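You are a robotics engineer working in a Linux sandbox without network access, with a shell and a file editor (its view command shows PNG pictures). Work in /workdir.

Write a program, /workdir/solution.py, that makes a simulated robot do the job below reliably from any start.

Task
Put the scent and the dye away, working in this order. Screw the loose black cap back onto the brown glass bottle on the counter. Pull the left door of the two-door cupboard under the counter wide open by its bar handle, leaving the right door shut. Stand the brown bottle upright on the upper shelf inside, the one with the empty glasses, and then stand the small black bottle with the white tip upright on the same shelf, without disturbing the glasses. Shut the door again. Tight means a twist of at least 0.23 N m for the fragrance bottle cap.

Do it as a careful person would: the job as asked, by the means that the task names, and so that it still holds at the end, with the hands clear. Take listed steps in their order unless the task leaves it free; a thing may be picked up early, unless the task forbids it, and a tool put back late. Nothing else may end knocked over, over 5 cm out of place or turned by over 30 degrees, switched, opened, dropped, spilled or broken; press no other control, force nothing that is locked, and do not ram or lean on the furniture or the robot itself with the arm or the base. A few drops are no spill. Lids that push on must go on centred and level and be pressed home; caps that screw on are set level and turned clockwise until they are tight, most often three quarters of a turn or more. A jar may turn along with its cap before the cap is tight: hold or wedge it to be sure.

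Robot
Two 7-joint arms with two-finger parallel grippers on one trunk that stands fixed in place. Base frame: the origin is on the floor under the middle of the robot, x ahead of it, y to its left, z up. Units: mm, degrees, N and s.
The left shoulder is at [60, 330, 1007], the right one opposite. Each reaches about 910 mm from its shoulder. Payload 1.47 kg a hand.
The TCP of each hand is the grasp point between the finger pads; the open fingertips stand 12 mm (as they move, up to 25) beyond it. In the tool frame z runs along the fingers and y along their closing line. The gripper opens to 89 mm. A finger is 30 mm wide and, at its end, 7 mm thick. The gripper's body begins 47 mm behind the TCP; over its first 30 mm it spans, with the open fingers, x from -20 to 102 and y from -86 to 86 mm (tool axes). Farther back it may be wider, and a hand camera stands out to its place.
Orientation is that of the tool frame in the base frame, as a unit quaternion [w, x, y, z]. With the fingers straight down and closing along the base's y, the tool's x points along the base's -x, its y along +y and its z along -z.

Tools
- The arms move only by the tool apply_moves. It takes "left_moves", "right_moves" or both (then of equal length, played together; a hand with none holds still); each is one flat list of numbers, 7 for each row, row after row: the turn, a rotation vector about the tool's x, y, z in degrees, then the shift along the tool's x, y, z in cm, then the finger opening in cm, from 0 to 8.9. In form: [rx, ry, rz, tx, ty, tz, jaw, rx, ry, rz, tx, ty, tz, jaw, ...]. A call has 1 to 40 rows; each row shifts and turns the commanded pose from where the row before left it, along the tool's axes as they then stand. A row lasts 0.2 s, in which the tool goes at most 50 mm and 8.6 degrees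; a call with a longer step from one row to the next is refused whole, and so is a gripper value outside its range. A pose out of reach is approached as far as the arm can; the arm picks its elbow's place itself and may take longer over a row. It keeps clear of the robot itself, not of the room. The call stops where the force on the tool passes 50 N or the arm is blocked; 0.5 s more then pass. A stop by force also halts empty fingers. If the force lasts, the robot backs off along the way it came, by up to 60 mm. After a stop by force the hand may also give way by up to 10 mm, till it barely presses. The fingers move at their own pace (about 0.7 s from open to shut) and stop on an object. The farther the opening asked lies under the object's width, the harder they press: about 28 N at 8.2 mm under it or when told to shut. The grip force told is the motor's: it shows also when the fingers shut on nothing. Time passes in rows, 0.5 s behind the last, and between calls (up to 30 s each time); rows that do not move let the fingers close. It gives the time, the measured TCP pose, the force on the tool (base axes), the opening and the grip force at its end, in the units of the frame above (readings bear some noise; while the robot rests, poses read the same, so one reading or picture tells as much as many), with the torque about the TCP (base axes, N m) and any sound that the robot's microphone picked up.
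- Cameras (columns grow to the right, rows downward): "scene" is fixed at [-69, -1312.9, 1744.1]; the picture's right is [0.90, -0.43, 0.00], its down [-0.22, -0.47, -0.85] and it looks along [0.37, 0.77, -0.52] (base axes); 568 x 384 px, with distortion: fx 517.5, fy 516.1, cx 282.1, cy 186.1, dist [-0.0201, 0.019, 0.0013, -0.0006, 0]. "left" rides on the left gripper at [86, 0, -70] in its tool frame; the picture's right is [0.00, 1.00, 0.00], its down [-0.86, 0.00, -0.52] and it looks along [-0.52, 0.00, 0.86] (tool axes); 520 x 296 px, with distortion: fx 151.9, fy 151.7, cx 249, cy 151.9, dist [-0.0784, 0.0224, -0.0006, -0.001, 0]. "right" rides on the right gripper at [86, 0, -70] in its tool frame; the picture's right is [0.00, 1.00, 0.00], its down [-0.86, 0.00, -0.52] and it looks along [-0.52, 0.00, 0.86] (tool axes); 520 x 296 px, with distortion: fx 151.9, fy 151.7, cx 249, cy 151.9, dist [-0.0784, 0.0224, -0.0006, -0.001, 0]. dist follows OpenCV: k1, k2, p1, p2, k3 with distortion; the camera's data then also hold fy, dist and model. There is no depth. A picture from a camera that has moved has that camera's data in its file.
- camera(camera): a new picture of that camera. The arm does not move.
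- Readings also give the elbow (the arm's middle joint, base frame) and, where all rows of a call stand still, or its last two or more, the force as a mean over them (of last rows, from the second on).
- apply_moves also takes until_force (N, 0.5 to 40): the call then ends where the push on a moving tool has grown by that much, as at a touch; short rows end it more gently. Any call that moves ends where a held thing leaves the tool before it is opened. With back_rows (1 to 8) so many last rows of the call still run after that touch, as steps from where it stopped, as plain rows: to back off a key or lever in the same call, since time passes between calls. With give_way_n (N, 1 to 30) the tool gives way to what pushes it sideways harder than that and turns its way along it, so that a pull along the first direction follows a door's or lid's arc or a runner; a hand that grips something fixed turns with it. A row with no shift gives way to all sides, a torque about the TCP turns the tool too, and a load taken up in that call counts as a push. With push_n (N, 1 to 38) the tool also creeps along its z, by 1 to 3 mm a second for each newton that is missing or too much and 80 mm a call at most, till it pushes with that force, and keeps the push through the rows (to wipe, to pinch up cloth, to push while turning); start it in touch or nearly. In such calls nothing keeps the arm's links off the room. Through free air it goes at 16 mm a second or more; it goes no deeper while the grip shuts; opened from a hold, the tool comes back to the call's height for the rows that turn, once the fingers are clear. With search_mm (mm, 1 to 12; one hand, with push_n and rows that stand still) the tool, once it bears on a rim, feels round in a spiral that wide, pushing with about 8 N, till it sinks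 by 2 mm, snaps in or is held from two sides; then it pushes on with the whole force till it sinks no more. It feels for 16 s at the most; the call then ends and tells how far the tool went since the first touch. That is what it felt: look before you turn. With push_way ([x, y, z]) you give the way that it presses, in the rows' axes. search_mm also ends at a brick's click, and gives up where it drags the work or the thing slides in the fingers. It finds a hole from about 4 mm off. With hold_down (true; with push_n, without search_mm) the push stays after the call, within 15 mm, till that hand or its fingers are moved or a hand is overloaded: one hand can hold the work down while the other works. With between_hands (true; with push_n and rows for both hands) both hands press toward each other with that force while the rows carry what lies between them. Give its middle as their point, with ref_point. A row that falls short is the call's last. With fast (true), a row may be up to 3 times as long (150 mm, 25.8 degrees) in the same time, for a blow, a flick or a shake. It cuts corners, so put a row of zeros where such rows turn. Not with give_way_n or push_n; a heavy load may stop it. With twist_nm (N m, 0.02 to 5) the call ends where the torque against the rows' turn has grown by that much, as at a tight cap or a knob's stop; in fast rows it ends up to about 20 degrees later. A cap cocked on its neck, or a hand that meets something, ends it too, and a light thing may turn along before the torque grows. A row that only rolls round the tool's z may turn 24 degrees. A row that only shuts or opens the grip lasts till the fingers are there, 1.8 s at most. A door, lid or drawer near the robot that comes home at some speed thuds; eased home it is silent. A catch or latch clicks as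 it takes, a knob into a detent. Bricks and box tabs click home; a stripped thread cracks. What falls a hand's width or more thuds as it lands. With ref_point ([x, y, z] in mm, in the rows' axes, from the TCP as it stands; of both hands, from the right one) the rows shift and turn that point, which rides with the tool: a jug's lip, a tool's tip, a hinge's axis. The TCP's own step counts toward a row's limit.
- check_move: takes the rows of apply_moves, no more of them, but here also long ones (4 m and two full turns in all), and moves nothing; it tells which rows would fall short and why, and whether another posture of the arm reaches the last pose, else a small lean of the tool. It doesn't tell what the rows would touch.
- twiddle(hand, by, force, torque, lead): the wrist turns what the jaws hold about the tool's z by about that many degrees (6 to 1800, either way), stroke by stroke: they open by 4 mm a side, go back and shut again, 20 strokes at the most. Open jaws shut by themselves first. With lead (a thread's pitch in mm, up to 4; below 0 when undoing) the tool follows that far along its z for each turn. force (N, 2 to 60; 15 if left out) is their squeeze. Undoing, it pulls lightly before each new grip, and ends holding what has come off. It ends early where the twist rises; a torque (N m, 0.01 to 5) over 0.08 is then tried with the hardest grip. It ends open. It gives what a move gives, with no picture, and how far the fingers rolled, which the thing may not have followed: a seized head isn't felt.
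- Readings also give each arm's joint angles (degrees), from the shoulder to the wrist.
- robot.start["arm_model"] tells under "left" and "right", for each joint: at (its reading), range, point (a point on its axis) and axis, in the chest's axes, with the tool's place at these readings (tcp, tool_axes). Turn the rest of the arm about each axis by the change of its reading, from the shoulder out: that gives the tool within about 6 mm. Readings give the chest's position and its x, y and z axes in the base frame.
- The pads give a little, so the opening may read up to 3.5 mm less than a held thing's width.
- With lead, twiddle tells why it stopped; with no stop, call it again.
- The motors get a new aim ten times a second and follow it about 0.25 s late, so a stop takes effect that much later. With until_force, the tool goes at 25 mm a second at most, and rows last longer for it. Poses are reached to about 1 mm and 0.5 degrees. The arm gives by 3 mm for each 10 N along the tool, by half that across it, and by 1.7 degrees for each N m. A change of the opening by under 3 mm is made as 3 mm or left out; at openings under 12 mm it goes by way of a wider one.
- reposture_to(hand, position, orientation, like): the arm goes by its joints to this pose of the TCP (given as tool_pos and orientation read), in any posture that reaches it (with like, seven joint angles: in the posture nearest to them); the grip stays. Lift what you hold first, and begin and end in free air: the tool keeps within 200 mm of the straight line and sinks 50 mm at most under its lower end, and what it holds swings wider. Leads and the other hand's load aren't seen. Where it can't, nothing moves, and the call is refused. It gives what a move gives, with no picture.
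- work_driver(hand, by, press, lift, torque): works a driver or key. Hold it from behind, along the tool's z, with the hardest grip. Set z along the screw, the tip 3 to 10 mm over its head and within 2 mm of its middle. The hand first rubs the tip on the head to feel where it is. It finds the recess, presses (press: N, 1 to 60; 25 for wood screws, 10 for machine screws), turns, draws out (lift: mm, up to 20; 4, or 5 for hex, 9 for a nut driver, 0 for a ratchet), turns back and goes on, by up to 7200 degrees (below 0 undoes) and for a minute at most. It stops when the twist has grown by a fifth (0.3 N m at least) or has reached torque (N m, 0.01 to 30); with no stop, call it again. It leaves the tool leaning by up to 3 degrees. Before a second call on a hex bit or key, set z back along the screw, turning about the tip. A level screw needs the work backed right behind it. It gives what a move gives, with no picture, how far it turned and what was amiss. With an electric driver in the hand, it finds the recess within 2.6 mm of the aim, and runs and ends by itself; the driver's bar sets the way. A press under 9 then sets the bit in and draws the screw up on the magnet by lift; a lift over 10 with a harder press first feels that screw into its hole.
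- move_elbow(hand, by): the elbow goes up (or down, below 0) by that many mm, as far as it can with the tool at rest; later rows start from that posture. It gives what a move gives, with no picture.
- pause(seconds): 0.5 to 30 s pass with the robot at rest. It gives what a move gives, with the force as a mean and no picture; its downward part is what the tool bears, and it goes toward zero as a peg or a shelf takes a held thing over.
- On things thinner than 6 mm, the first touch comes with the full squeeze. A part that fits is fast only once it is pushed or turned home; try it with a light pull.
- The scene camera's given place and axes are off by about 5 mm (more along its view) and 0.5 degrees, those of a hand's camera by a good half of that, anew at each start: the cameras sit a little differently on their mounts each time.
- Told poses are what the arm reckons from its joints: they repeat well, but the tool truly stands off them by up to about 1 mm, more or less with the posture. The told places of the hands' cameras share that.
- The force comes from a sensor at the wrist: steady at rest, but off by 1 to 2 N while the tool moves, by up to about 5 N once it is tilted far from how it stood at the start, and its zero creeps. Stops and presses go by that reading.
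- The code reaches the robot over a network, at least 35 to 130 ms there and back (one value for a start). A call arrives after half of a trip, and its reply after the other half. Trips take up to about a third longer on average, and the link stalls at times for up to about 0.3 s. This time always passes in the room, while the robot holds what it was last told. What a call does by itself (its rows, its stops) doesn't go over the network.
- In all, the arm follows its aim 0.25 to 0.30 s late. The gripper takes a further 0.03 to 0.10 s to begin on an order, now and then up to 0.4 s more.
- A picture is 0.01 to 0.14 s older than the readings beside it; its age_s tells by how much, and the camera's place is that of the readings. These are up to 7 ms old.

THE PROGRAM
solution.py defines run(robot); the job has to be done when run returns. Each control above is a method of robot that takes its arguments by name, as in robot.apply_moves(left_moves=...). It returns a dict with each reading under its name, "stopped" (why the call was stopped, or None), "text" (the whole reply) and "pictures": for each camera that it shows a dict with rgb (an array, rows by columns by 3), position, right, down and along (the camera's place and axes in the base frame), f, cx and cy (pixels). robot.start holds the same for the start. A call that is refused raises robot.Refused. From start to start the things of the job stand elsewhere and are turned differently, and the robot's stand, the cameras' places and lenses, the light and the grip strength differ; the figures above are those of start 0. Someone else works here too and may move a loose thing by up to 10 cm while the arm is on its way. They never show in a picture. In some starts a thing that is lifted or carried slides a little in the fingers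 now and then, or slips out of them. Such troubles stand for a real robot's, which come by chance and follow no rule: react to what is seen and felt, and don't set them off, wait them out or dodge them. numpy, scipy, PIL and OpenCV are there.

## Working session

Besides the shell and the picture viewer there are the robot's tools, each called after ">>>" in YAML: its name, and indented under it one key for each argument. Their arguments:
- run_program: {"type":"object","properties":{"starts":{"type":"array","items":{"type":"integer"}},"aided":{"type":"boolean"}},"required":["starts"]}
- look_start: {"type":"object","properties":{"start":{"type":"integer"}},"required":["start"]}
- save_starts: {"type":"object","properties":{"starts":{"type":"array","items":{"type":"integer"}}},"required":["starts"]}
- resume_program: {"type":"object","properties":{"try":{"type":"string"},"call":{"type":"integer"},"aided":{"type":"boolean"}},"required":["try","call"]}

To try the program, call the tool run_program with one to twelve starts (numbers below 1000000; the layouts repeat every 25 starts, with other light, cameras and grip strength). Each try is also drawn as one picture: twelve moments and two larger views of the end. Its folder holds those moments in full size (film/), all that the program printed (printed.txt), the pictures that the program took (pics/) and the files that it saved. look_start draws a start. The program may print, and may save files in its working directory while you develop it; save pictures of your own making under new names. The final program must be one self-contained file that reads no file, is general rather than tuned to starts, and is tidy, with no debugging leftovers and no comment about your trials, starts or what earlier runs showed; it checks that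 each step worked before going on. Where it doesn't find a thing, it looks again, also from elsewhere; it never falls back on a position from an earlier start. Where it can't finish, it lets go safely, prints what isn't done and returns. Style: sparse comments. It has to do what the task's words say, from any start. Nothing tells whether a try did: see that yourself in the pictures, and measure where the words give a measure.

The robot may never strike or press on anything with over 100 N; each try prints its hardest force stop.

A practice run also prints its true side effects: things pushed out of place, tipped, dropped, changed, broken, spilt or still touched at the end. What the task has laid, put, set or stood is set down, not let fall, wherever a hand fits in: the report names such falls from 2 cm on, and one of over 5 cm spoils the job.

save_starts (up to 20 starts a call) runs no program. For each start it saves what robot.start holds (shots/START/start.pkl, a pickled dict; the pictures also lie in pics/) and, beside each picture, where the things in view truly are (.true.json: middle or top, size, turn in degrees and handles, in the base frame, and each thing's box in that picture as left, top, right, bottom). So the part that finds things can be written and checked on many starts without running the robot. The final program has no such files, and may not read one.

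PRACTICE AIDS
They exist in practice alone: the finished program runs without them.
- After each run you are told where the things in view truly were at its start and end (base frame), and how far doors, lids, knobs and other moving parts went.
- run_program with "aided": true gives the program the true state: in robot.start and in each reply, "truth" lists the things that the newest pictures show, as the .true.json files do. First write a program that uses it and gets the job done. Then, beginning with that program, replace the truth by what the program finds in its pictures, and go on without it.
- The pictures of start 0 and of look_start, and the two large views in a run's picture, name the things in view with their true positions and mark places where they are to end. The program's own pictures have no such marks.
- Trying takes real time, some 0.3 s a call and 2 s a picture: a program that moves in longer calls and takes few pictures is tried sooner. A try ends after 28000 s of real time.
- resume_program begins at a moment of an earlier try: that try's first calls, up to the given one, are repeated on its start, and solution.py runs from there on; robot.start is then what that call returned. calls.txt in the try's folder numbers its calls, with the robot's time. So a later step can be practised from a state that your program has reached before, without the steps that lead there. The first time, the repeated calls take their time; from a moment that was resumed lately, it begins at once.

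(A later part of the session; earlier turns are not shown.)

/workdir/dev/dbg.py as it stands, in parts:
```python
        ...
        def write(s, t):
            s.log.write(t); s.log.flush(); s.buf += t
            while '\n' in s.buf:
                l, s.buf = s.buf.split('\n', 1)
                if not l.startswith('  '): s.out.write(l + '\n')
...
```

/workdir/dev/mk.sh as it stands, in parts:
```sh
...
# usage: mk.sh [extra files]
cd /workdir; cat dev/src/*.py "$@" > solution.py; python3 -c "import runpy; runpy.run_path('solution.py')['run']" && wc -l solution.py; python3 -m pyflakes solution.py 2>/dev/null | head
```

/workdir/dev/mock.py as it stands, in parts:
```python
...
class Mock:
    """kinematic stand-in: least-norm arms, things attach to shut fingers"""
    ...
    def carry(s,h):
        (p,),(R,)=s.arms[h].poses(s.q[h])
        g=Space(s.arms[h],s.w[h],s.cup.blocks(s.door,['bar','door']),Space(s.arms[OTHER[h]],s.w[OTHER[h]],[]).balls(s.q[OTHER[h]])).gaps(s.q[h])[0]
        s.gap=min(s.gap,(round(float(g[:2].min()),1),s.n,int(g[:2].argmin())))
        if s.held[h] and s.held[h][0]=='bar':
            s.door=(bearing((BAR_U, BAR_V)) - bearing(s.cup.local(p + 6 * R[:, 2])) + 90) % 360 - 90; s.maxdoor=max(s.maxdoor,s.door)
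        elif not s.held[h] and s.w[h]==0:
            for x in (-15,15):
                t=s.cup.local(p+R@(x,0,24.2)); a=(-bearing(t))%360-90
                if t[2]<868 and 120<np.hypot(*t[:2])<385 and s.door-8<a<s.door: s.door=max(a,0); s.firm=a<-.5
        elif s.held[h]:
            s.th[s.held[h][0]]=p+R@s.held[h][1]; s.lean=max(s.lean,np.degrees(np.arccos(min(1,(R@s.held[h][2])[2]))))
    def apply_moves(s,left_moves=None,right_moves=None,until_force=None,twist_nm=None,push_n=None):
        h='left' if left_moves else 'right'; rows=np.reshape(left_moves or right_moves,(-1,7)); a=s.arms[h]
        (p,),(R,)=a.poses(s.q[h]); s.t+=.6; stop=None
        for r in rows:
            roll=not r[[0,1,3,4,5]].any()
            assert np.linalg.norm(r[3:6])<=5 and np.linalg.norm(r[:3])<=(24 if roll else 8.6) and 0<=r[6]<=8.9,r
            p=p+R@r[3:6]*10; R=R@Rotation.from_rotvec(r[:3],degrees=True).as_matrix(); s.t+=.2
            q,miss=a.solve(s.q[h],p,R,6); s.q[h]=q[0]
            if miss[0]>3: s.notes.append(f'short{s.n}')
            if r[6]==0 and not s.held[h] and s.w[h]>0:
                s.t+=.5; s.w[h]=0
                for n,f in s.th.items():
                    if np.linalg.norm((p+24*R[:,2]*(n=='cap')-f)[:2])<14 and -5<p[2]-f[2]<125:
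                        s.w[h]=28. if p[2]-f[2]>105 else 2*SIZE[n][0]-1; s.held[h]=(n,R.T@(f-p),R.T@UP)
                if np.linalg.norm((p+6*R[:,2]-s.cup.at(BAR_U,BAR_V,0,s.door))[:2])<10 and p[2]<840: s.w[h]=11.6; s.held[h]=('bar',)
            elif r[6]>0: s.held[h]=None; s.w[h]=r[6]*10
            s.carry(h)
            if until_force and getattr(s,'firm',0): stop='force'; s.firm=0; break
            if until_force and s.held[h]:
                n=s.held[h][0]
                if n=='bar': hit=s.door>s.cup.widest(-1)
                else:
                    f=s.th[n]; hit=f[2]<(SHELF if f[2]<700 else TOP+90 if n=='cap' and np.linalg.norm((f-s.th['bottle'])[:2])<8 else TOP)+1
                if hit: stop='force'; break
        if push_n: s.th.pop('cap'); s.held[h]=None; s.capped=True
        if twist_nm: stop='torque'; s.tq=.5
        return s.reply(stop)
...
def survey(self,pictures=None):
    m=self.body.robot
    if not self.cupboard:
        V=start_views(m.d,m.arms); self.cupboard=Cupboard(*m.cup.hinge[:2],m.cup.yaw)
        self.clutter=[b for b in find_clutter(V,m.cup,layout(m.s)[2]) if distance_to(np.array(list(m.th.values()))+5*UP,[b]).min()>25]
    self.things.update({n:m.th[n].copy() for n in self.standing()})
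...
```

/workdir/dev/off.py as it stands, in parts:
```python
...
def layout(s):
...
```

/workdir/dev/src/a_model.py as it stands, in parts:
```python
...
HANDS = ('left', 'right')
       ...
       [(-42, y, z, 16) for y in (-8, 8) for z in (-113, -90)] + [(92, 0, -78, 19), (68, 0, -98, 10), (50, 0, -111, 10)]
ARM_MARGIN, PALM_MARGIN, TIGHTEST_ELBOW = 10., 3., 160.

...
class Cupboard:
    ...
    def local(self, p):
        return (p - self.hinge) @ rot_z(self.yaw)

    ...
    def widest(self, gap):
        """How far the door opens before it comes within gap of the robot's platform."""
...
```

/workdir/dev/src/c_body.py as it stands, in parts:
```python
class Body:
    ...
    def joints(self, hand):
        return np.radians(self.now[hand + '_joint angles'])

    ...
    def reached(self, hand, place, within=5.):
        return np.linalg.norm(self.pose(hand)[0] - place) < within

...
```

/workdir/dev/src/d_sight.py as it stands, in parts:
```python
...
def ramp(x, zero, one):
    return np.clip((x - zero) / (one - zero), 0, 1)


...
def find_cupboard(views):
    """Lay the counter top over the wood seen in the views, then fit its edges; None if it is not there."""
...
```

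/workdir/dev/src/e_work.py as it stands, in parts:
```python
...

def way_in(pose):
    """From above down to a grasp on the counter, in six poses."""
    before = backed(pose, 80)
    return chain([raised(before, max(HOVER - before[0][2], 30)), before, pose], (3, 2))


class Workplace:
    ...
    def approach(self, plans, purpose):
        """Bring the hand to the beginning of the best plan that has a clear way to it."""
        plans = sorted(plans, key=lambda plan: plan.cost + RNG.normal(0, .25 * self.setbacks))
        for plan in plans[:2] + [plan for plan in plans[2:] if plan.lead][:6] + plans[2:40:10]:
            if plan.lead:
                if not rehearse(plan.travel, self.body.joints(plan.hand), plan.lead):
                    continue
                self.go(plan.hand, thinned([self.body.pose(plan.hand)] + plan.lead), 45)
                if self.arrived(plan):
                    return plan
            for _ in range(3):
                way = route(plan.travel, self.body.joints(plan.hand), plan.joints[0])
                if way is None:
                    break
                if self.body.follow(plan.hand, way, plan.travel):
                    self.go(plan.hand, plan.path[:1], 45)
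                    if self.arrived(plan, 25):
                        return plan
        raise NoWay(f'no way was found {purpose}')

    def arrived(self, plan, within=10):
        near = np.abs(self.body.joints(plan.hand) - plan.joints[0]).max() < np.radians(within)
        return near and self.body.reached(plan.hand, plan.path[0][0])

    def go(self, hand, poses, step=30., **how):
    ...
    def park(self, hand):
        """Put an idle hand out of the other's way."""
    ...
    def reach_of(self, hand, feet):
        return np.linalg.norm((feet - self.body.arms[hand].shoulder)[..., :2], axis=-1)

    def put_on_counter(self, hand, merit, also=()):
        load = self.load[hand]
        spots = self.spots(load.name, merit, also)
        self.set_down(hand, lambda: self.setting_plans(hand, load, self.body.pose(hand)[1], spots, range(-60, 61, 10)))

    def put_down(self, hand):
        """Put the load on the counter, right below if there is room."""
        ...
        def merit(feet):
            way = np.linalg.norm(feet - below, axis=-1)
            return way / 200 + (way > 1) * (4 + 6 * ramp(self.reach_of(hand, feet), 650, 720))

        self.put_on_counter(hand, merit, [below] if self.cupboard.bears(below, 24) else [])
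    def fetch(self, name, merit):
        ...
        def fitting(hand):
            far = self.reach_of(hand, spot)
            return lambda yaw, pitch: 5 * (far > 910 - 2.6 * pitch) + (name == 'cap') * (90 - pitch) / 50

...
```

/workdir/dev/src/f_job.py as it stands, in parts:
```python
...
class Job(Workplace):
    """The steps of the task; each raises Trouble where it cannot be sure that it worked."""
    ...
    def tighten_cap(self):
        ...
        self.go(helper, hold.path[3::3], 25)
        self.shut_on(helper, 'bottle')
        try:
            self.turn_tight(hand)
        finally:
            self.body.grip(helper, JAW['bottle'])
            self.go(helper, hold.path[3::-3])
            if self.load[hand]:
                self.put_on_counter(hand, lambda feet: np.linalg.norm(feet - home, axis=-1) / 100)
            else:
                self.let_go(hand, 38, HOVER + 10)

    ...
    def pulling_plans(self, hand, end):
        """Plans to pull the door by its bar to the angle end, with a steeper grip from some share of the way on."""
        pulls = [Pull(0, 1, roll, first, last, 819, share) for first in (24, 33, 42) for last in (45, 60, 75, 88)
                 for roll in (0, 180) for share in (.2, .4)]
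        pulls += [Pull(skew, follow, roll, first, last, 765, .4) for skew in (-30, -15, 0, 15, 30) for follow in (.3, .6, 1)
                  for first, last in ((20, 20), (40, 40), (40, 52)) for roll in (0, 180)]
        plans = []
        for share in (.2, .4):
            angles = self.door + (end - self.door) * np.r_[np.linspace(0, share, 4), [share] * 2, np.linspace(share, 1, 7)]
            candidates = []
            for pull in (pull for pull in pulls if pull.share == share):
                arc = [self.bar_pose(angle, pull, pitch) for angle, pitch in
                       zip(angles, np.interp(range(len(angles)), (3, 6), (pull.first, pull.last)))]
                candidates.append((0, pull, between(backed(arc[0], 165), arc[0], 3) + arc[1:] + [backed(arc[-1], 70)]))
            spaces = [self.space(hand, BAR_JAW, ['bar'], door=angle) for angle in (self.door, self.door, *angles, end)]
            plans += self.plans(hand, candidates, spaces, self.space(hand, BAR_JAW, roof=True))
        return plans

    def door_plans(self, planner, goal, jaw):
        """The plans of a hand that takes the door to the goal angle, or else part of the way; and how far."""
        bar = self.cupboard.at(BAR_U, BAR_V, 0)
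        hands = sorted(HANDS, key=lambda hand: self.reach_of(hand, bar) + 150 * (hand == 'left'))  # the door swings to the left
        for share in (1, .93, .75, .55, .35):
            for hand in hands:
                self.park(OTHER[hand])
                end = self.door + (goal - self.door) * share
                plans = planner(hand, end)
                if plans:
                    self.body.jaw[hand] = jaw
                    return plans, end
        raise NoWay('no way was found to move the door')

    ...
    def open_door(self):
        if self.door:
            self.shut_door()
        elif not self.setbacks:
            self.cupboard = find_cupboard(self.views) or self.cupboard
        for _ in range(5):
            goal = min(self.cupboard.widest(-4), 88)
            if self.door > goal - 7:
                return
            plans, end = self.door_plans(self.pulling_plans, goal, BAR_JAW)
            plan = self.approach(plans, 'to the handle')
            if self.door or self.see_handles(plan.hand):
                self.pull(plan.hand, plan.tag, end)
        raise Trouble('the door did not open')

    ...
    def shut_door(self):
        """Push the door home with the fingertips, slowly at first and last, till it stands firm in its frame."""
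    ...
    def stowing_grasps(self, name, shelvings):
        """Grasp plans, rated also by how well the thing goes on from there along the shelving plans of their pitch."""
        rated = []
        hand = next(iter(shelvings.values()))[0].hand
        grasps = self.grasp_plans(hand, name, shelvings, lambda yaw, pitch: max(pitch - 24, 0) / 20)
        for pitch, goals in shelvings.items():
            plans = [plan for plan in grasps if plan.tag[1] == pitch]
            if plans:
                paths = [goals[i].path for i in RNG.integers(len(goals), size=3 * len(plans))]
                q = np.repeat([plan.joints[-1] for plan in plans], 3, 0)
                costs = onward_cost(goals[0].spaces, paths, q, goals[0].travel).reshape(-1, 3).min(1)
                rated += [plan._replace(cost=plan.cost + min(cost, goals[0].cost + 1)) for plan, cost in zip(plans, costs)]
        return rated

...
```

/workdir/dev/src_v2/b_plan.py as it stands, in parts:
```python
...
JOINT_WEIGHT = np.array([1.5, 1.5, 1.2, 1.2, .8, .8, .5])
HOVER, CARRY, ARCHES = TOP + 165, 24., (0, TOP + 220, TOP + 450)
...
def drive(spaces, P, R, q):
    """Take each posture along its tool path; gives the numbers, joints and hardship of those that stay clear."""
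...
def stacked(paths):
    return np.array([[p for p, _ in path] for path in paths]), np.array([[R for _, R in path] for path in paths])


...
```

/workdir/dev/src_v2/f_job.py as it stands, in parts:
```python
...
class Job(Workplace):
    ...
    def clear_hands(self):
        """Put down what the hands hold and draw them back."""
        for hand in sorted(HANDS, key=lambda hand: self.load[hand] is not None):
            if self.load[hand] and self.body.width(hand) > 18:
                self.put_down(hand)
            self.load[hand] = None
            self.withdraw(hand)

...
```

```bash
cd /workdir; sed -i "s/s.cup.blocks(s.door,\['bar','door'\])/s.cup.blocks()+s.cup.door_blocks(s.door,['bar','door'])/" dev/mock.py; export OMP_NUM_THREADS=1 OPENBLAS_NUM_THREADS=1; (python3 dev/mock.py 5 21 17 19 0 1 2 3 4 6 7 8 9 > /tmp/mock_a.txt 2>&1 &) ; timeout 570 python3 dev/mock.py 10 11 12 13 14 15 16 18 20 22 23 24 > /tmp/mock_b.txt 2>&1; cat /tmp/mock_a.txt /tmp/mock_b.txt | cut -c1-260
```

```text
5 Done.  sim 309 calls 163 rep 26 pics 32 door 88/0 gap (8.7, 98, 1) lean 5 cpu 70 [0] to set the bottle down:4.3 fetch-bottle fetch-cap [81] to the other hand:4.3 [44] [56] [55] [24] [48]
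21 Done.  sim 219 calls 110 rep 3 pics 27 door 82/0 gap (1.7, 107, 1) lean 0 cpu 77 [0] fetch-bottle fetch-cap [78] [25] [31] [23] [21] [40]
17 Trouble: no way was found to set the bottle down. Trouble: no way was found to set the bottle down. Trouble: no way was found to set the bottle down. Trouble: no way was found to set the bottle down. Done.  sim 359 calls 186 rep 20 pics 59 door 82/0 gap (3.
19 Done.  sim 225 calls 117 rep 7 pics 27 door 88/0 gap (2.3, 53, 1) lean 0 cpu 54 [0] to set the bottle down:4.5 fetch-bottle fetch-cap [82] [28] [50] [24] [21] [20]
0 Done.  sim 225 calls 113 rep 7 pics 31 door 88/0 gap (9.5, 54, 0) lean 0 cpu 55 [0] fetch-bottle [69] [37] [52] [25] [22] [20]
1 Done.  sim 234 calls 123 rep 10 pics 27 door 88/0 gap (5.4, 53, 1) lean 0 cpu 62 [0] fetch-bottle fetch-cap [78] [28] [50] [22] [36] [20]
2 Done.  sim 186 calls 97 rep 7 pics 19 door 88/0 gap (2.4, 34, 1) lean 0 cpu 61 [0] [48] [23] [50] [22] [22] [21]
10 Done.  sim 202 calls 104 rep 5 pics 26 door 71/0 gap (2.3, 44, 1) lean 0 cpu 56 [0] fetch-bottle [66] [27] [31] [23] to the dye:4.1 [37] [19]
11 Done.  sim 230 calls 120 rep 12 pics 26 door 88/0 gap (2.3, 45, 1) lean 0 cpu 63 [0] fetch-bottle [71] [26] [49] [32] [33] [20]
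12 Done.  sim 199 calls 97 rep 2 pics 20 door 88/0 gap (2.3, 43, 1) lean 0 cpu 74 [0] fetch-cap [64] [27] [41] [25] [21] [21]
13 Done.  sim 236 calls 119 rep 11 pics 26 door 71/0 gap (2.3, 44, 1) lean 0 cpu 63 [0] fetch-bottle [65] [25] [51] to the bottle:4.9 [30] to the dye:4.8 [48] [18]
14 Done.  sim 233 calls 115 rep 6 pics 27 door 88/0 gap (5.4, 54, 1) lean 0 cpu 60 [0] fetch-bottle fetch-cap [87] [28] [51] [23] [23] [21]
15 Done.  sim 193 calls 98 rep 0 pics 25 door 88/0 gap (5.4, 46, 1) lean 0 cpu 56 [0] fetch-cap [64] [33] [29] [25] [21] [21]
16 Done.  sim 219 calls 114 rep 6 pics 27 door 88/0 gap (5.3, 53, 1) lean 0 cpu 59 [0] fetch-bottle fetch-cap [80] [28] [48] [22] [21] [20]
18 Done.  sim 222 calls 114 rep 6 pics 27 door 88/0 gap (5.4, 53, 1) lean 0 cpu 65 [0] fetch-bottle fetch-cap [79] [28] [48] [23] [23] [21]
20 Done.  sim 224 calls 118 rep 8 pics 27 door 88/0 gap (12.2, 115, 1) lean 0 cpu 68 [0] fetch-bottle fetch-cap [78] [29] [54] [22] [20] [20]
```

```bash
cd /workdir; export OMP_NUM_THREADS=1 OPENBLAS_NUM_THREADS=1; V=1 timeout 400 python3 dev/mock.py 17 2>&1 | cut -c1-200; timeout 200 python3 dev/mock.py 22 23 24 | cut -c1-230; tail -n +8 /tmp/mock_a.txt | cut -c1-230
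```

```text
   left to park the left hand n293 cost 0.3 lead True dt 3 tag  q [  27.  -34.  -18.   97.  -11.  115. -123.] #1
   right to the bottle n231 cost 1.2 lead True dt 6 tag [20. 28.] q [ 55. -62. -94.  84.  -3.  65. -76.] #2
   right to set the bottle down n291 cost 4.5 lead True dt 1 tag [ 337. -861.  910.] q [ 48. -69. -98.  90.  -6.  64. -85.] #7
   right to the bottle n222 cost 1.3 lead True dt 3 tag 90 q [  83.  -43. -112.   57.  -40.  101.  -89.] #12
   right to the cap n237 cost 1.0 lead True dt 1 tag -90 q [  81.  -21. -117.   84.  -19.   86.    9.] #20
   right to the neck n117 cost 0.5 lead True dt 1 tag 62.0 q [  80.  -43. -110.   62.  -40.   98.  -88.] #28
   right to the cap n254 cost 0.3 lead True dt 1 tag  q [  99.  -30. -149.   61.  -15.   93.  140.] #42
   right to the other hand n102 cost 2.6 lead True dt 6 tag  q [ 108.   51. -160.  140.   16.   88.   18.] #46
   left to hold the bottle n17 cost 1.5 lead True dt 6 tag [-127.    3.   32.] q [  47.   44.    4.   68.   89.   76. -112.] #47
   right to set the bottle down n272 cost 1.2 lead True dt 3 tag [ 330. -826.  910.] q [  80.  -25. -128.   80.  -19.   84.  117.] #56
   left to park the left hand n322 cost 0.5 lead True dt 6 tag  q [  29.  -34.  -19.   97.  -11.  116. -122.] #61
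   right to park the right hand n314 cost 0.7 lead True dt 3 tag  q [  92.   46. -150.   95.   26.  125.   40.] #62
   right to the handle n5 cost 3.2 lead False dt 21 tag [-30.   0. 180.  40.  40. 765.   0.] q [ 79.  41. -67. 154. 128. -16. 144.] #72
   right to the handle n382 cost 2.0 lead True dt 2 tag [  0.   0. 180.  40.  40. 765.   0.] q [ 85.  38. -19. 116. 154. -66. 150.] #79
   right to the bottle n209 cost 8.7 lead False dt 19 tag [-131.   28.] q [ 31.  57. -92. 103.  -3.  61.  80.] #92
   right to set the bottle down n33 cost 5.1 lead False dt 38 tag [ 624. -589.  520.] q [ 10.  82.   2. 123.  49. -80.  19.] #117
   right to the dye n223 cost 4.7 lead True dt 6 tag [-66.  28.] q [  4.  38.  -8.  68. 119. -59. -88.] #123
   right to set the dye down n36 cost 3.0 lead True dt 7 tag [ 511. -702.  520.] q [ 11.  82.  -1. 126.  62. -72.  28.] #128
   right to the door n105 cost 2.3 lead True dt 7 tag [ -30.    0.    0.   70.   15. -290.] q [ 23.  55.  16.  61. 157. -84. -24.] #134
Done.
17  sim 271 calls 138 rep 17 pics 31 door 88/0 gap (2.3, 136, 1) lean 11 cpu 65 [0] to set the bottle down:4.5 fetch-bottle [66] [37] [53] to the bottle:8.7 to set the bottle down:5.1 [71] to the dye:
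22 Done.  sim 208 calls 110 rep 8 pics 26 door 88/0 gap (2.3, 44, 1) lean 0 cpu 60 [0] fetch-bottle [66] [25] [52] [24] [20] [20]
23 Done.  sim 198 calls 98 rep 2 pics 26 door 71/0 gap (2.3, 44, 1) lean 0 cpu 63 [0] fetch-bottle [68] [26] [39] [24] [21] [20]
3 Done.  sim 251 calls 132 rep 15 pics 27 door 88/0 gap (2.3, 53, 1) lean 0 cpu 65 [0] fetch-bottle fetch-cap [81] [26] [44] [24] [23] [53]
4 Done.  sim 208 calls 106 rep 6 pics 26 door 88/0 gap (2.3, 44, 1) lean 0 cpu 61 [0] fetch-bottle [66] [27] [50] [22] [23] [21]
6 Trouble: no way was found to set the bottle down. Trouble: the cap does not get tight. Trouble: the cap does not get tight. Trouble: the cap does not get tight. Trouble: the cap does not get tight. Trouble: the cap does not get 
7 Done.  sim 258 calls 120 rep 12 pics 26 door 71/0 gap (0.9, 44, 1) lean 0 cpu 75 [0] fetch-bottle [67] [27] [52] to the bottle:4.9 [53] to the dye:4.8 [39] [19]
```

```bash
cd /workdir; export OMP_NUM_THREADS=1 OPENBLAS_NUM_THREADS=1; grep "^6 \|^17 " /tmp/mock_a.txt | sed 's/Trouble: the cap does not get tight. //g' | cut -c1-700;  (V=1 timeout 300 python3 dev/mock.py 6 6 2>&1 | cut -c1-170 > /tmp/m6.txt &); V=1 timeout 300 python3 dev/mock.py 31 56 2>&1 | cut -c1-170 | grep -B3 -A1 "Trouble\|sim" | head -40; grep -B4 -A1 "Trouble\|sim" /tmp/m6.txt | head -40
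```

```text
17 Trouble: no way was found to set the bottle down. Trouble: no way was found to set the bottle down. Trouble: no way was found to set the bottle down. Trouble: no way was found to set the bottle down. Done.  sim 359 calls 186 rep 20 pics 59 door 82/0 gap (3.0, 158, 0) lean 0 cpu 161 [0] to set the bottle down:4.5 fetch-bottle [66] [37] to the handle:4.4 [77] to the bottle:9.8 [29] [6] [6] to the bottle:8.2 [6] [6] [6] to the bottle:8.1 [6] [6] [6] to the bottle:8.4 [7] [7]
6 Trouble: no way was found to set the bottle down. Not done: tightening the cap, opening the door, shelving the brown bottle, shelving the dye, shutting the door.  sim 1414 calls 974 rep 43 pics 27 door 0/0 gap (2.3, 93, 1) lean 0 cpu 62 [0] fetch-bottle fetch-cap [108] [25] to set the bottle down:6.1 [7] [7] [240] [0] [242] [0] [248] [0] [270] [0] [275] [0]
   right to set the dye down n140 cost 1.5 lead True dt 5 tag [698.  24. 520.] q [  21.   69.   28.  104. -139.   71.  152.] #121
   right to the door n224 cost 1.1 lead True dt 7 tag [ -30.    0.  180.   88.   15. -290.] q [ 32.  53.  52.  75. -43.  73. -24.] #127
Done.
31  sim 251 calls 131 rep 15 pics 27 door 88/0 gap (4.5, 103, 1) lean 0 cpu 112 [0] fetch-bottle fetch-cap [97] [28] [47] [23] [35] [20]
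   left to park the left hand n302 cost 0.3 lead True dt 3 tag  q [  29.  -34.  -19.   97.  -12.  116. -122.] #1
--
   right to set the dye down n169 cost 1.5 lead True dt 5 tag [698.  24. 520.] q [  23.   69.   26.  104. -137.   69.  153.] #123
   right to the door n232 cost 1.1 lead True dt 7 tag [ -30.    0.  180.   88.   15. -290.] q [ 33.  52.  49.  75. -41.  72. -25.] #129
Done.
56  sim 255 calls 133 rep 15 pics 27 door 88/0 gap (5.3, 65, 1) lean 0 cpu 74 [0] fetch-bottle fetch-cap [99] [28] [46] [23] [38] [20]
   right to the neck n108 cost 0.6 lead True dt 2 tag 217.0 q [ 44.  43. -42.  45.  28.  99.  61.] #50
   right to the cap n250 cost 0.8 lead True dt 1 tag  q [ 44.  48. -52.  38.  37. 105. 134.] #64
   right to the other hand n21 cost 1.6 lead True dt 3 tag  q [ 48.  42. -45.  52.  28.  95.  63.] #68
   left to hold the bottle n29 cost 1.7 lead True dt 4 tag [-84.  13.  42.] q [  21.   13.  -25.  103.   84.   85. -114.] #69
Trouble: no way was found to set the bottle down.
   right to set the bottle down n292 cost 6.1 lead True dt 2 tag [ 628. -291.  910.] q [ 50.  32. -66.  78.  29.  88. 114.] #78
   right to the bottle n229 cost 1.3 lead True dt 6 tag -90 q [ 32.  24. -39.  71.  15.  90. -35.] #83
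   right to the cap n26 cost 1.6 lead True dt 6 tag  q [ 38.  25. -48.  74.  18.  89.  25.] #91
   left to hold the bottle n16 cost 1.9 lead True dt 2 tag [-68.  13.  42.] q [  45.   12.   -8.  105.  112.   32. -121.] #93
Trouble: the cap does not get tight.
   right to the bottle n236 cost 1.0 lead True dt 1 tag 90 q [ 33.  25. -42.  71.  16.  91.  10.] #246
   right to the cap n22 cost 1.5 lead True dt 3 tag  q [ 36.  25. -45.  74.  17.  88.  26.] #254
   left to hold the bottle n16 cost 1.7 lead True dt 1 tag [-67.  13.  42.] q [  45.   12.   -8.  105.  112.   32. -121.] #256
Trouble: the cap does not get tight.
   right to the bottle n238 cost 1.1 lead True dt 3 tag 90 q [ 27.  23. -32.  70.  12.  90. -33.] #409
   right to the cap n32 cost 2.4 lead False dt 4 tag  q [ 28.  22. -32.  74.  11.  87.  30.] #419
   left to hold the bottle n13 cost 1.7 lead True dt 1 tag [-67.  13.  42.] q [  44.   12.   -7.  105.  112.   32. -121.] #421
Trouble: the cap does not get tight.
   right to the bottle n236 cost 2.6 lead False dt 16 tag -90 q [-26.  25.  43.  70. -17.  91. -76.] #584
   right to the cap n31 cost 2.8 lead False dt 22 tag  q [ 31.  23. -37.  73.  14.  88.  28.] #604
   left to hold the bottle n18 cost 1.7 lead True dt 1 tag [-67.  13.  42.] q [  43.   12.   -6.  105.  112.   32. -121.] #606
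Trouble: the cap does not get tight.
   right to the bottle n237 cost 1.3 lead True dt 6 tag 90 q [  13.   21.  -12.   70.    4.   90. -133.] #759
   right to the cap n28 cost 1.5 lead True dt 3 tag  q [ 29.  23. -34.  73.  13.  88.  29.] #767
   left to hold the bottle n20 cost 3.2 lead False dt 28 tag [-67.  13.  42.] q [-27.  48.  77. 114. -27. -14. -24.] #789
Trouble: the cap does not get tight.
Not done: tightening the cap, opening the door, shelving the brown bottle, shelving the dye, shutting the door.
6  sim 1385 calls 941 rep 28 pics 27 door 0/0 gap (2.3, 93, 1) lean 0 cpu 106 [0] fetch-bottle fetch-cap [106] [25] to set the bottle down:6.1 [7] [7] [243] [0] [234] [0]
   left to park the left hand n292 cost 0.3 lead True dt 3 tag  q [  19.  -33.  -14.   97.   -8.  115. -126.] #1
--
   right to the neck n126 cost 0.6 lead True dt 2 tag 217.0 q [ 45.  44. -44.  44.  29.  99.  60.] #49
   right to the cap n249 cost 0.8 lead True dt 1 tag  q [ 45.  48. -54.  37.  39. 105. 134.] #63
   right to the other hand n37 cost 1.6 lead True dt 3 tag  q [ 49.  43. -47.  51.  30.  95.  62.] #67
   left to hold the bottle n18 cost 1.8 lead True dt 4 tag [-84.  13.  42.] q [  21.   13.  -25.  103.   84.   85. -114.] #68
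Trouble: no way was found to set the bottle down.
   right to set the bottle down n292 cost 6.1 lead True dt 2 tag [ 628. -291.  910.] q [ 51.  34. -68.  78.  31.  88. 113.] #77
   right to the bottle n225 cost 1.1 lead True dt 3 tag -90 q [ 42.  28. -55.  71.  23.  92.  50.] #82
   right to the cap n24 cost 1.5 lead True dt 3 tag  q [ 40.  26. -50.  74.  20.  89.  25.] #90
   left to hold the bottle n8 cost 1.9 lead True dt 2 tag [-68.  13.  42.] q [  45.   12.   -8.  105.  112.   32. -121.] #92
Trouble: the cap does not get tight.
```

```bash
cd /workdir; head -9 /tmp/m6.txt; cat > /tmp/t4.py <<'EOF'
exec(open('dev/off.py').read())
for s in (6,17,5,19):
    d,cup,th,arms=layout(s); print(s,cup.hinge,cup.yaw,{k:(v[:2].round().tolist(),cup.local(v)[:2].round().tolist()) for k,v in th.items()})
EOF
python3 /tmp/t4.py
```

```text
   left to park the left hand n292 cost 0.3 lead True dt 3 tag  q [  19.  -33.  -14.   97.   -8.  115. -126.] #1
   right to the bottle n564 cost 1.3 lead True dt 6 tag [49. 20.] q [  65.  -25.  -69.  130.   67.   35. -110.] #2
   right to set the bottle down n285 cost 3.3 lead True dt 3 tag [628. -51. 910.] q [  93.   29.  -70.  120.  153.   27. -131.] #7
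   right to the cap n255 cost 2.0 lead True dt 2 tag [40. 62.] q [ 149.  -12. -143.   96.   11.   51.  -41.] #12
   right to set the cap down n324 cost 1.2 lead True dt 1 tag [ 673. -311.  910.] q [ 143.  -18. -145.  105.   18.   44.  -65.] #16
   right to the bottle n200 cost 3.1 lead False dt 25 tag -90 q [ 34.  44. -23.  35.  16. 103. -24.] #34
   right to the cap n222 cost 1.2 lead True dt 4 tag 90 q [ 19.  34. -31.  55.  17.  94. -51.] #42
   right to the neck n108 cost 0.6 lead True dt 2 tag 217.0 q [ 44.  43. -42.  45.  28.  99.  61.] #50
   right to the cap n250 cost 0.8 lead True dt 1 tag  q [ 44.  48. -52.  38.  37. 105. 134.] #64
6 [623. 179.   0.] 0 {'bottle': ([645.0, -240.0], [22.0, -419.0]), 'dye': ([710.0, -163.0], [87.0, -342.0]), 'cap': ([710.0, -220.0], [87.0, -399.0])}
17 [ 638. -384.    0.] -45 {'bottle': ([468.0, -823.0], [190.0, -431.0]), 'dye': ([678.0, -636.0], [206.0, -150.0]), 'cap': ([417.0, -728.0], [87.0, -399.0])}
5 [455. 568.   0.] 45 {'bottle': ([794.0, 555.0], [231.0, -249.0]), 'dye': ([710.0, 611.0], [211.0, -150.0]), 'cap': ([799.0, 347.0], [87.0, -399.0])}
19 [673. 229.   0.] 0 {'bottle': ([718.0, -239.0], [45.0, -468.0]), 'dye': ([760.0, 39.0], [87.0, -190.0]), 'cap': ([760.0, -170.0], [87.0, -399.0])}
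```

```bash
cd /workdir; cat > dev/ed.py <<'EOF'
def sub(path, old, new):
    s=open(path).read(); assert s.count(old)==1,(path,old,s.count(old)); open(path,'w').write(s.replace(old,new))
A,B,C,D,E,F=['dev/src/'+n for n in ('a_model.py','b_plan.py','c_body.py','d_sight.py','e_work.py','f_job.py')]
EOF
python3 - <<'EOF'
exec(open('dev/ed.py').read())
sub(A,"10., 3., 160.","10., 3., 166.")
sub(E,"max(HOVER - before[0][2], 30)","max(HOVER - before[0][2], 0)")
sub(E,"""            return way / 200 + (way > 1) * (4 + 6 * ramp(self.reach_of(hand, feet), 650, 720))
""","""            return way / 200 + (way > 1) * (4 + 6 * ramp(self.reach_of(hand, feet) - farthest(np.degrees(np.arcsin(-R[2, 2]))), -70, 0))
""")
sub(E,"5 * (far > 910 - 2.6 * pitch)","5 * (far > farthest(pitch))")
sub(E,"""def way_in(pose):""",'''def farthest(pitch):
    """How far from its shoulder a hand works on the counter at this pitch."""
    return 910 - 2.6 * pitch


def way_in(pose):''')
sub(F,"self.put_on_counter(hand, lambda feet: np.linalg.norm(feet - home, axis=-1) / 100)","self.put_down(hand)")
sub(F,"""                rated += [plan._replace(cost=plan.cost + min(cost, goals[0].cost + 1)) for plan, cost in zip(plans, costs)]
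""","""                apart = np.linalg.norm((q[::3, None] - [goal.joints[0] for goal in goals]) * JOINT_WEIGHT, axis=2)
                costs = np.minimum(costs, (apart * .7 + [goal.cost for goal in goals]).min(1))
                rated += [plan._replace(cost=plan.cost + cost) for plan, cost in zip(plans, costs)]
""")
sub('dev/mock.py',"elif r[6]>0: s.held[h]=None; s.w[h]=r[6]*10","elif r[6]>0: s.held[h]=None; s.w[h]=r[6]*10; s.tq=0")
EOF
export OMP_NUM_THREADS=1 OPENBLAS_NUM_THREADS=1; (timeout 570 python3 dev/mock.py 6 5 80 21 31 > /tmp/mock_a.txt 2>&1 &) ; timeout 570 python3 dev/mock.py 17 42 67 92 117 > /tmp/mock_b.txt 2>&1; cat /tmp/mock_a.txt /tmp/mock_b.txt | cut -c1-330
```

```text
6 Done.  sim 257 calls 138 rep 17 pics 27 door 88/0 gap (5.3, 62, 1) lean 0 cpu 63 [0] fetch-bottle fetch-cap [97] [28] [54] [37] [22] [20]
5 Done.  sim 283 calls 144 rep 16 pics 32 door 82/0 gap (6.3, 141, 1) lean 4 cpu 75 [0] to set the bottle down:4.3 fetch-bottle fetch-cap [83] to the other hand:4.2 to set the bottle down:5.0 [45] [49] [45] [24] [36]
80 Done.  sim 322 calls 176 rep 31 pics 32 door 88/0 gap (4.4, 96, 1) lean 3 cpu 69 [0] to set the bottle down:4.3 fetch-bottle fetch-cap [83] to the other hand:4.2 to set the bottle down:5.0 [43] [53] [65] [24] [53]
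21 Done.  sim 231 calls 120 rep 7 pics 27 door 88/0 gap (2.3, 53, 1) lean 0 cpu 65 [0] fetch-bottle fetch-cap [78] [25] [54] [24] [23] [26]
17 Done.  sim 288 calls 151 rep 20 pics 31 door 88/0 gap (2.9, 149, 1) lean 24 cpu 71 [0] to set the bottle down:4.5 fetch-bottle [66] to set the bottle down:5.8 [51] [86] to the bottle:4.6 [43] to the dye:4.2 [23] [19]
42 Done.  sim 244 calls 126 rep 11 pics 31 door 88/0 gap (2.9, 124, 1) lean 0 cpu 64 [0] to set the bottle down:4.5 fetch-bottle [67] to set the bottle down:5.2 [34] [62] to the bottle:4.5 [37] [24] [19]
67 Done.  sim 242 calls 121 rep 12 pics 31 door 96/0 gap (-27.5, 73, 0) lean 0 cpu 53 [0] to set the bottle down:4.5 fetch-bottle [67] to set the bottle down:5.2 [34] short73 short73 short73 short73 short73 short73 short73 short73 short75 short75 short75 [39] to the bottle:4.2 [36] to the dye:4.1 [45]
92 Done.  sim 272 calls 132 rep 16 pics 31 door 82/0 gap (9.7, 116, 0) lean 12 cpu 57 [0] to set the bottle down:4.5 fetch-bottle [66] to set the bottle down:5.8 [35] [40] to the bottle:9.1 to set the bottle down:4.8 [43] to the dye:5.6 [50] [38]
117 Done.  sim 264 calls 127 rep 9 pics 31 door 88/0 gap (3.0, 125, 1) lean 0 cpu 62 [0] to set the bottle down:4.5 fetch-bottle [66] to set the bottle down:5.8 [36] [76] to the bottle:4.8 [41] to the dye:4.2 [25] [19]
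```

```bash
cd /workdir; export OMP_NUM_THREADS=1 OPENBLAS_NUM_THREADS=1; V=1 timeout 570 python3 dev/mock.py 17 42 67 2>&1 | grep "handle\|sim" | cut -c1-170; tail -1 /tmp/mock_a.txt | cut -c1-200
```

```text
   right to the handle n5 cost 3.3 lead False dt 24 tag [-30.   0. 180.  40.  52. 765.   0.] q [  81.   53.  -92.  149. -153.  -14.   48.] #81
   right to the handle n426 cost 2.0 lead False dt 20 tag [  0.   1. 180.  33.  45. 819.   0.] q [ 94.  44. -57. 103.   3. 100. -42.] #100
17  sim 288 calls 151 rep 20 pics 31 door 88/0 gap (2.9, 149, 1) lean 24 cpu 55 [0] to set the bottle down:4.5 fetch-bottle [66] to set the bottle down:5.8 [51] [86] to t
   right to the handle n6 cost 3.4 lead False dt 32 tag [-30.   0. 180.  40.  40. 765.   0.] q [ 79.  42. -68. 153. 131. -16. 140.] #80
   right to the handle n409 cost 2.0 lead True dt 2 tag [  0.   0. 180.  40.  40. 765.   0.] q [ 86.  38. -20. 116. 154. -66. 150.] #87
42  sim 244 calls 126 rep 11 pics 31 door 88/0 gap (2.9, 124, 1) lean 0 cpu 57 [0] to set the bottle down:4.5 fetch-bottle [67] to set the bottle down:5.2 [34] [62] to th
   right to the handle n1 cost 3.6 lead False dt 21 tag [-30.   1. 180.  20.  20. 765.   0.] q [ -83.  -99.  103.  152. -115.  -29.   43.] #70
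67  sim 242 calls 121 rep 12 pics 31 door 96/0 gap (-27.5, 73, 0) lean 0 cpu 47 [0] to set the bottle down:4.5 fetch-bottle [67] to set the bottle down:5.2 [34] short73 s
31 Done.  sim 259 calls 134 rep 15 pics 27 door 88/0 gap (5.3, 60, 1) lean 0 cpu 56 [0] fetch-bottle fetch-cap [97] [28] [52] [22] [40] [20]
```

```bash
cd /workdir; cat > /tmp/t5.py <<'EOF'
import sys
args=sys.argv[1:]; sys.argv=sys.argv[:1]
exec(open('dev/mock.py').read())
import collections
src=open('dev/src/f_job.py').read()
for st in map(int,args):
    m=Mock(st); m.s=st; j=Job(m); j.survey(); j.park('left'); j.park('right'); j.things={}
    goal=min(j.cupboard.widest(-4),88)
    for hand in HANDS:
        for share in (1,.5):
            t=time.time(); P=j.pulling_plans(hand,goal*share); P.sort(key=lambda p:p.cost)
            print(st,hand,share,len(P),[(round(p.cost,1),*p.tag[:5]) for p in P[:60:12]],round(time.time()-t,1),flush=True)
EOF
export OMP_NUM_THREADS=1 OPENBLAS_NUM_THREADS=1; python3 /tmp/t5.py 17 5 21 | sed 's/np.float64//g' | cut -c1-200; sed -i 's/for skew in (-30, -15, 0, 15, 30) for follow in (.3, .6, 1)/for skew in (-45, -30, -15, 0, 15, 30, 45) for follow in (0, .3, .6, 1)/' dev/src/f_job.py;  python3 /tmp/t5.py 17 5 21 | sed 's/np.float64//g' | cut -c1-200
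```

```text
17 left 1 0 [] 0.3
17 left 0.5 0 [] 0.4
17 right 1 0 [] 1.5
17 right 0.5 22 [((2.9), -30, 0.6, 180, 20, 20), ((3.8), -30, 0.3, 180, 20, 20)] 1.6
5 left 1 0 [] 2.9
5 left 0.5 256 [((1.7), 0, 1, 0, 33, 75), ((2.4), 0, 1, 180, 24, 88), ((2.6), 0, 1, 180, 24, 75), ((2.6), 0, 1, 180, 24, 75), ((2.6), 15, 0.6, 180, 20, 20)] 2.7
5 right 1 2 [((3.9), 0, 1, 180, 33, 88)] 0.6
5 right 0.5 179 [((1.6), 0, 1, 0, 42, 75), ((2.3), 0, 1, 180, 33, 60), ((2.3), 0, 1, 180, 24, 60), ((2.4), 0, 1, 0, 24, 75), ((2.5), 0, 1, 180, 24, 60)] 2.5
21 left 1 3 [((3.5), 0, 1, 180, 33, 88)] 2.5
21 left 0.5 73 [((2.2), 0, 1, 180, 24, 75), ((2.7), 0, 1, 0, 42, 75), ((3.0), 0, 1, 180, 33, 75), ((3.3), 0, 1, 180, 33, 60), ((3.4), 0, 1, 180, 24, 60)] 2.9
21 right 1 0 [] 0.3
21 right 0.5 248 [((1.1), 0, 1, 180, 33, 60), ((1.4), 0, 1, 180, 33, 75), ((1.9), 0, 1, 180, 33, 60), ((2.0), 0, 1, 180, 33, 75), ((2.1), 0, 1, 180, 33, 60)] 2.5
17 left 1 0 [] 0.4
17 left 0.5 0 [] 0.4
17 right 1 60 [((2.0), -45, 0, 180, 20, 20), ((3.1), -45, 0, 180, 20, 20), ((3.7), -45, 1, 180, 40, 52), ((3.8), -45, 0.3, 180, 40, 40), ((4.1), -45, 1, 180, 40, 52)] 2.1
17 right 0.5 114 [((1.8), -45, 1, 180, 20, 20), ((2.7), -45, 0.6, 180, 20, 20), ((2.9), -30, 0.6, 180, 20, 20), ((3.5), -45, 0.3, 0, 20, 20), ((3.7), -45, 1, 0, 20, 20)] 1.9
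5 left 1 0 [] 3.7
5 left 0.5 271 [((1.7), 0, 1, 0, 33, 75), ((2.4), 0, 1, 180, 24, 75), ((2.5), 0, 1, 0, 33, 75), ((2.6), 0, 1, 180, 24, 75), ((2.7), 0, 1, 180, 33, 88)] 3.3
5 right 1 1 [((3.8), 0, 1, 180, 33, 88)] 1.0
5 right 0.5 164 [((1.6), 0, 1, 0, 42, 75), ((2.2), 0, 1, 0, 24, 60), ((2.4), 0, 1, 180, 24, 60), ((2.5), 0, 1, 0, 33, 45), ((2.6), 0, 1, 0, 33, 60)] 2.7
21 left 1 19 [((3.1), -45, 1, 180, 20, 20), ((3.8), -45, 1, 180, 20, 20)] 2.8
21 left 0.5 67 [((2.2), 0, 1, 180, 42, 88), ((2.9), 0, 1, 180, 24, 75), ((3.1), 0, 1, 180, 33, 88), ((3.3), 0, 1, 0, 42, 75), ((3.7), -15, 0, 180, 40, 52)] 3.1
21 right 1 0 [] 0.4
21 right 0.5 247 [((1.1), 0, 1, 180, 33, 60), ((1.4), 0, 1, 180, 33, 75), ((1.9), -30, 0, 180, 40, 52), ((2.0), 0, 1, 180, 24, 75), ((2.1), 0, 1, 180, 42, 75)] 2.1
```

```bash
cd /workdir; python3 - <<'EOF'
exec(open('dev/ed.py').read())
sub(F,"""                if plans:
                    self.body.jaw[hand] = jaw
""","""                if any(plan.cost < 3 or share < .5 for plan in plans):
                    self.body.jaw[hand] = jaw
""")
sub(F,'''"""The plans of a hand that takes the door to the goal angle, or else part of the way; and how far."""''',
'''"""The plans of a hand that takes the door to the goal angle with ease, or else part of the way; and how far."""''')
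sub(F,"""        if self.door:
            self.shut_door()
        elif not self.setbacks:
            self.cupboard = find_cupboard(self.views) or self.cupboard
        for _ in range(5):
""","""        if not self.setbacks:
            self.cupboard = find_cupboard(self.views) or self.cupboard
        elif self.door and not isinstance(self.trouble, NoWay):
            self.shut_door()  # its angle is in doubt
        for _ in range(8):
""")
sub(E,"""    def arrived(self, plan, within=10):
        near = np.abs(self.body.joints(plan.hand) - plan.joints[0]).max() < np.radians(within)
        return near and self.body.reached(plan.hand, plan.path[0][0])
""",'''    def arrived(self, plan):
        """Whether the plan can be run from the arm's true posture."""
        q = self.body.joints(plan.hand)
        as_planned = np.abs(q - plan.joints[0]).max() < np.radians(4.5)
        return self.body.reached(plan.hand, plan.path[0][0]) and (
            as_planned or len(drive(plan.spaces, *stacked([plan.path]), q[None])[0]) > 0)
''')
sub(E,"self.arrived(plan, 25)","self.arrived(plan)")
EOF
grep -n "  > \|Trouble" runs/037_start42/log.txt | cut -c1-150 | sed -n '10,22p'; grep -A14 -m1 "to the handle" runs/037_start42/log.txt | cut -c1-200
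```

```text
106:  > right to set the bottle down n344 cost 0.5 lead True tag [ 518. -617.  910.] q [-40.  12.   9.  89.  -2.  79. 106.] dev 1.2
118:  > left to park the left hand n326 cost 0.5 lead True tag  q [  35.  -35.  -21.   97.  -13.  116. -119.] dev 1.6
125:  > right to the handle n92 cost 2.5 lead False tag [-30.   0. 180.  20.  20. 765.   0.] q [  9.   8.  -2. 164. -95.  69.  -8.] dev 3.5
134:  > right to the bottle n302 cost 3.8 lead True tag [-2. 20.] q [ 24. -59. -70. 152. -22.   2. -37.] dev 1.1
151:  > right to set the bottle down n41 cost 3.4 lead True tag [ 610. -523.  520.] q [  9.  89.  -0. 119.  41. -90.  20.] dev 5.4
174:  > right to the dye n196 cost 4.6 lead False tag [-46.  36.] q [ -18.   20.   13.   87.  121.  -41. -106.] dev 3.8
188:  > right to set the dye down n56 cost 2.1 lead True tag [ 497. -636.  520.] q [  1.  76.   6. 128.  57. -71.  20.] dev 0.4
201:  > right to the door n137 cost 2.0 lead True tag [ -30.    0.    0.   88.   15. -200.] q [  2.  44.  23.  77. 161. -64. -38.] dev 3.2
  > right to the handle n92 cost 2.5 lead False tag [-30.   0. 180.  20.  20. 765.   0.] q [  9.   8.  -2. 164. -95.  69.  -8.] dev 3.5
    true r B[519, -617, 960]/0 D[678, -636, 954]/0 C[519, -617, 1006]/0
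   #96 t180.7 apply_ r1  p[333.4, -504.1, 805.3] F[1.2, -0.4, 0.1] T[0.03, 0.08, -0.12] w41.6/0 
   #97 t182.5 apply_ r6  p[361.4, -604.6, 766.3] F[1.2, -0.2, -0.2] T[-0.02, 0.07, -0.12] w41.6/0 
   #98 t183.8 apply_ r1  p[363.5, -602.7, 766.4] F[4.6, 1.4, -0.1] T[0.0, 0.22, -0.1] w11.5/27 
   #99 t188.5 apply_ r20  p[410.9, -116.3, 767.5] F[1.4, -0.5, 3.3] T[-0.02, 0.09, -0.29] w11.2/28 
   #100 t189.5 apply_ r1  p[410.6, -116.6, 766.7] F[1.5, 0.2, 0.2] T[0.01, 0.08, -0.15] w41.9/0 
   #101 t190.9 apply_ r3  p[424.2, -52.4, 790.9] F[1.4, 0.2, 0.4] T[0.01, 0.08, -0.15] w41.9/0 
   #102 t213.6 apply_ r34  p[447.4, -613.8, 1074.5] F[-0.2, -1.5, -2.1] T[0.08, -0.29, 0.23] w76.0/0 
  > right to the bottle n302 cost 3.8 lead True tag [-2. 20.] q [ 24. -59. -70. 152. -22.   2. -37.] dev 1.1
    true r B[519, -617, 960]/0 D[678, -636, 954]/0 C[519, -617, 1006]/0
   look 103 bottle {'dye': [676.8, -632.2], 'bottle': [520.6, -615.3]}
   #104 t215.3 apply_ r4  p[445.2, -612.9, 979.0] F[-0.1, -1.4, -1.6] T[0.07, -0.22, 0.22] w76.0/0 
    true r B[519, -617, 960]/0 D[678, -636, 954]/0 C[519, -617, 1006]/0
   look 105 bottle {'dye': [676.8, -632.2], 'bottle': [520.2, -615.4]}
```

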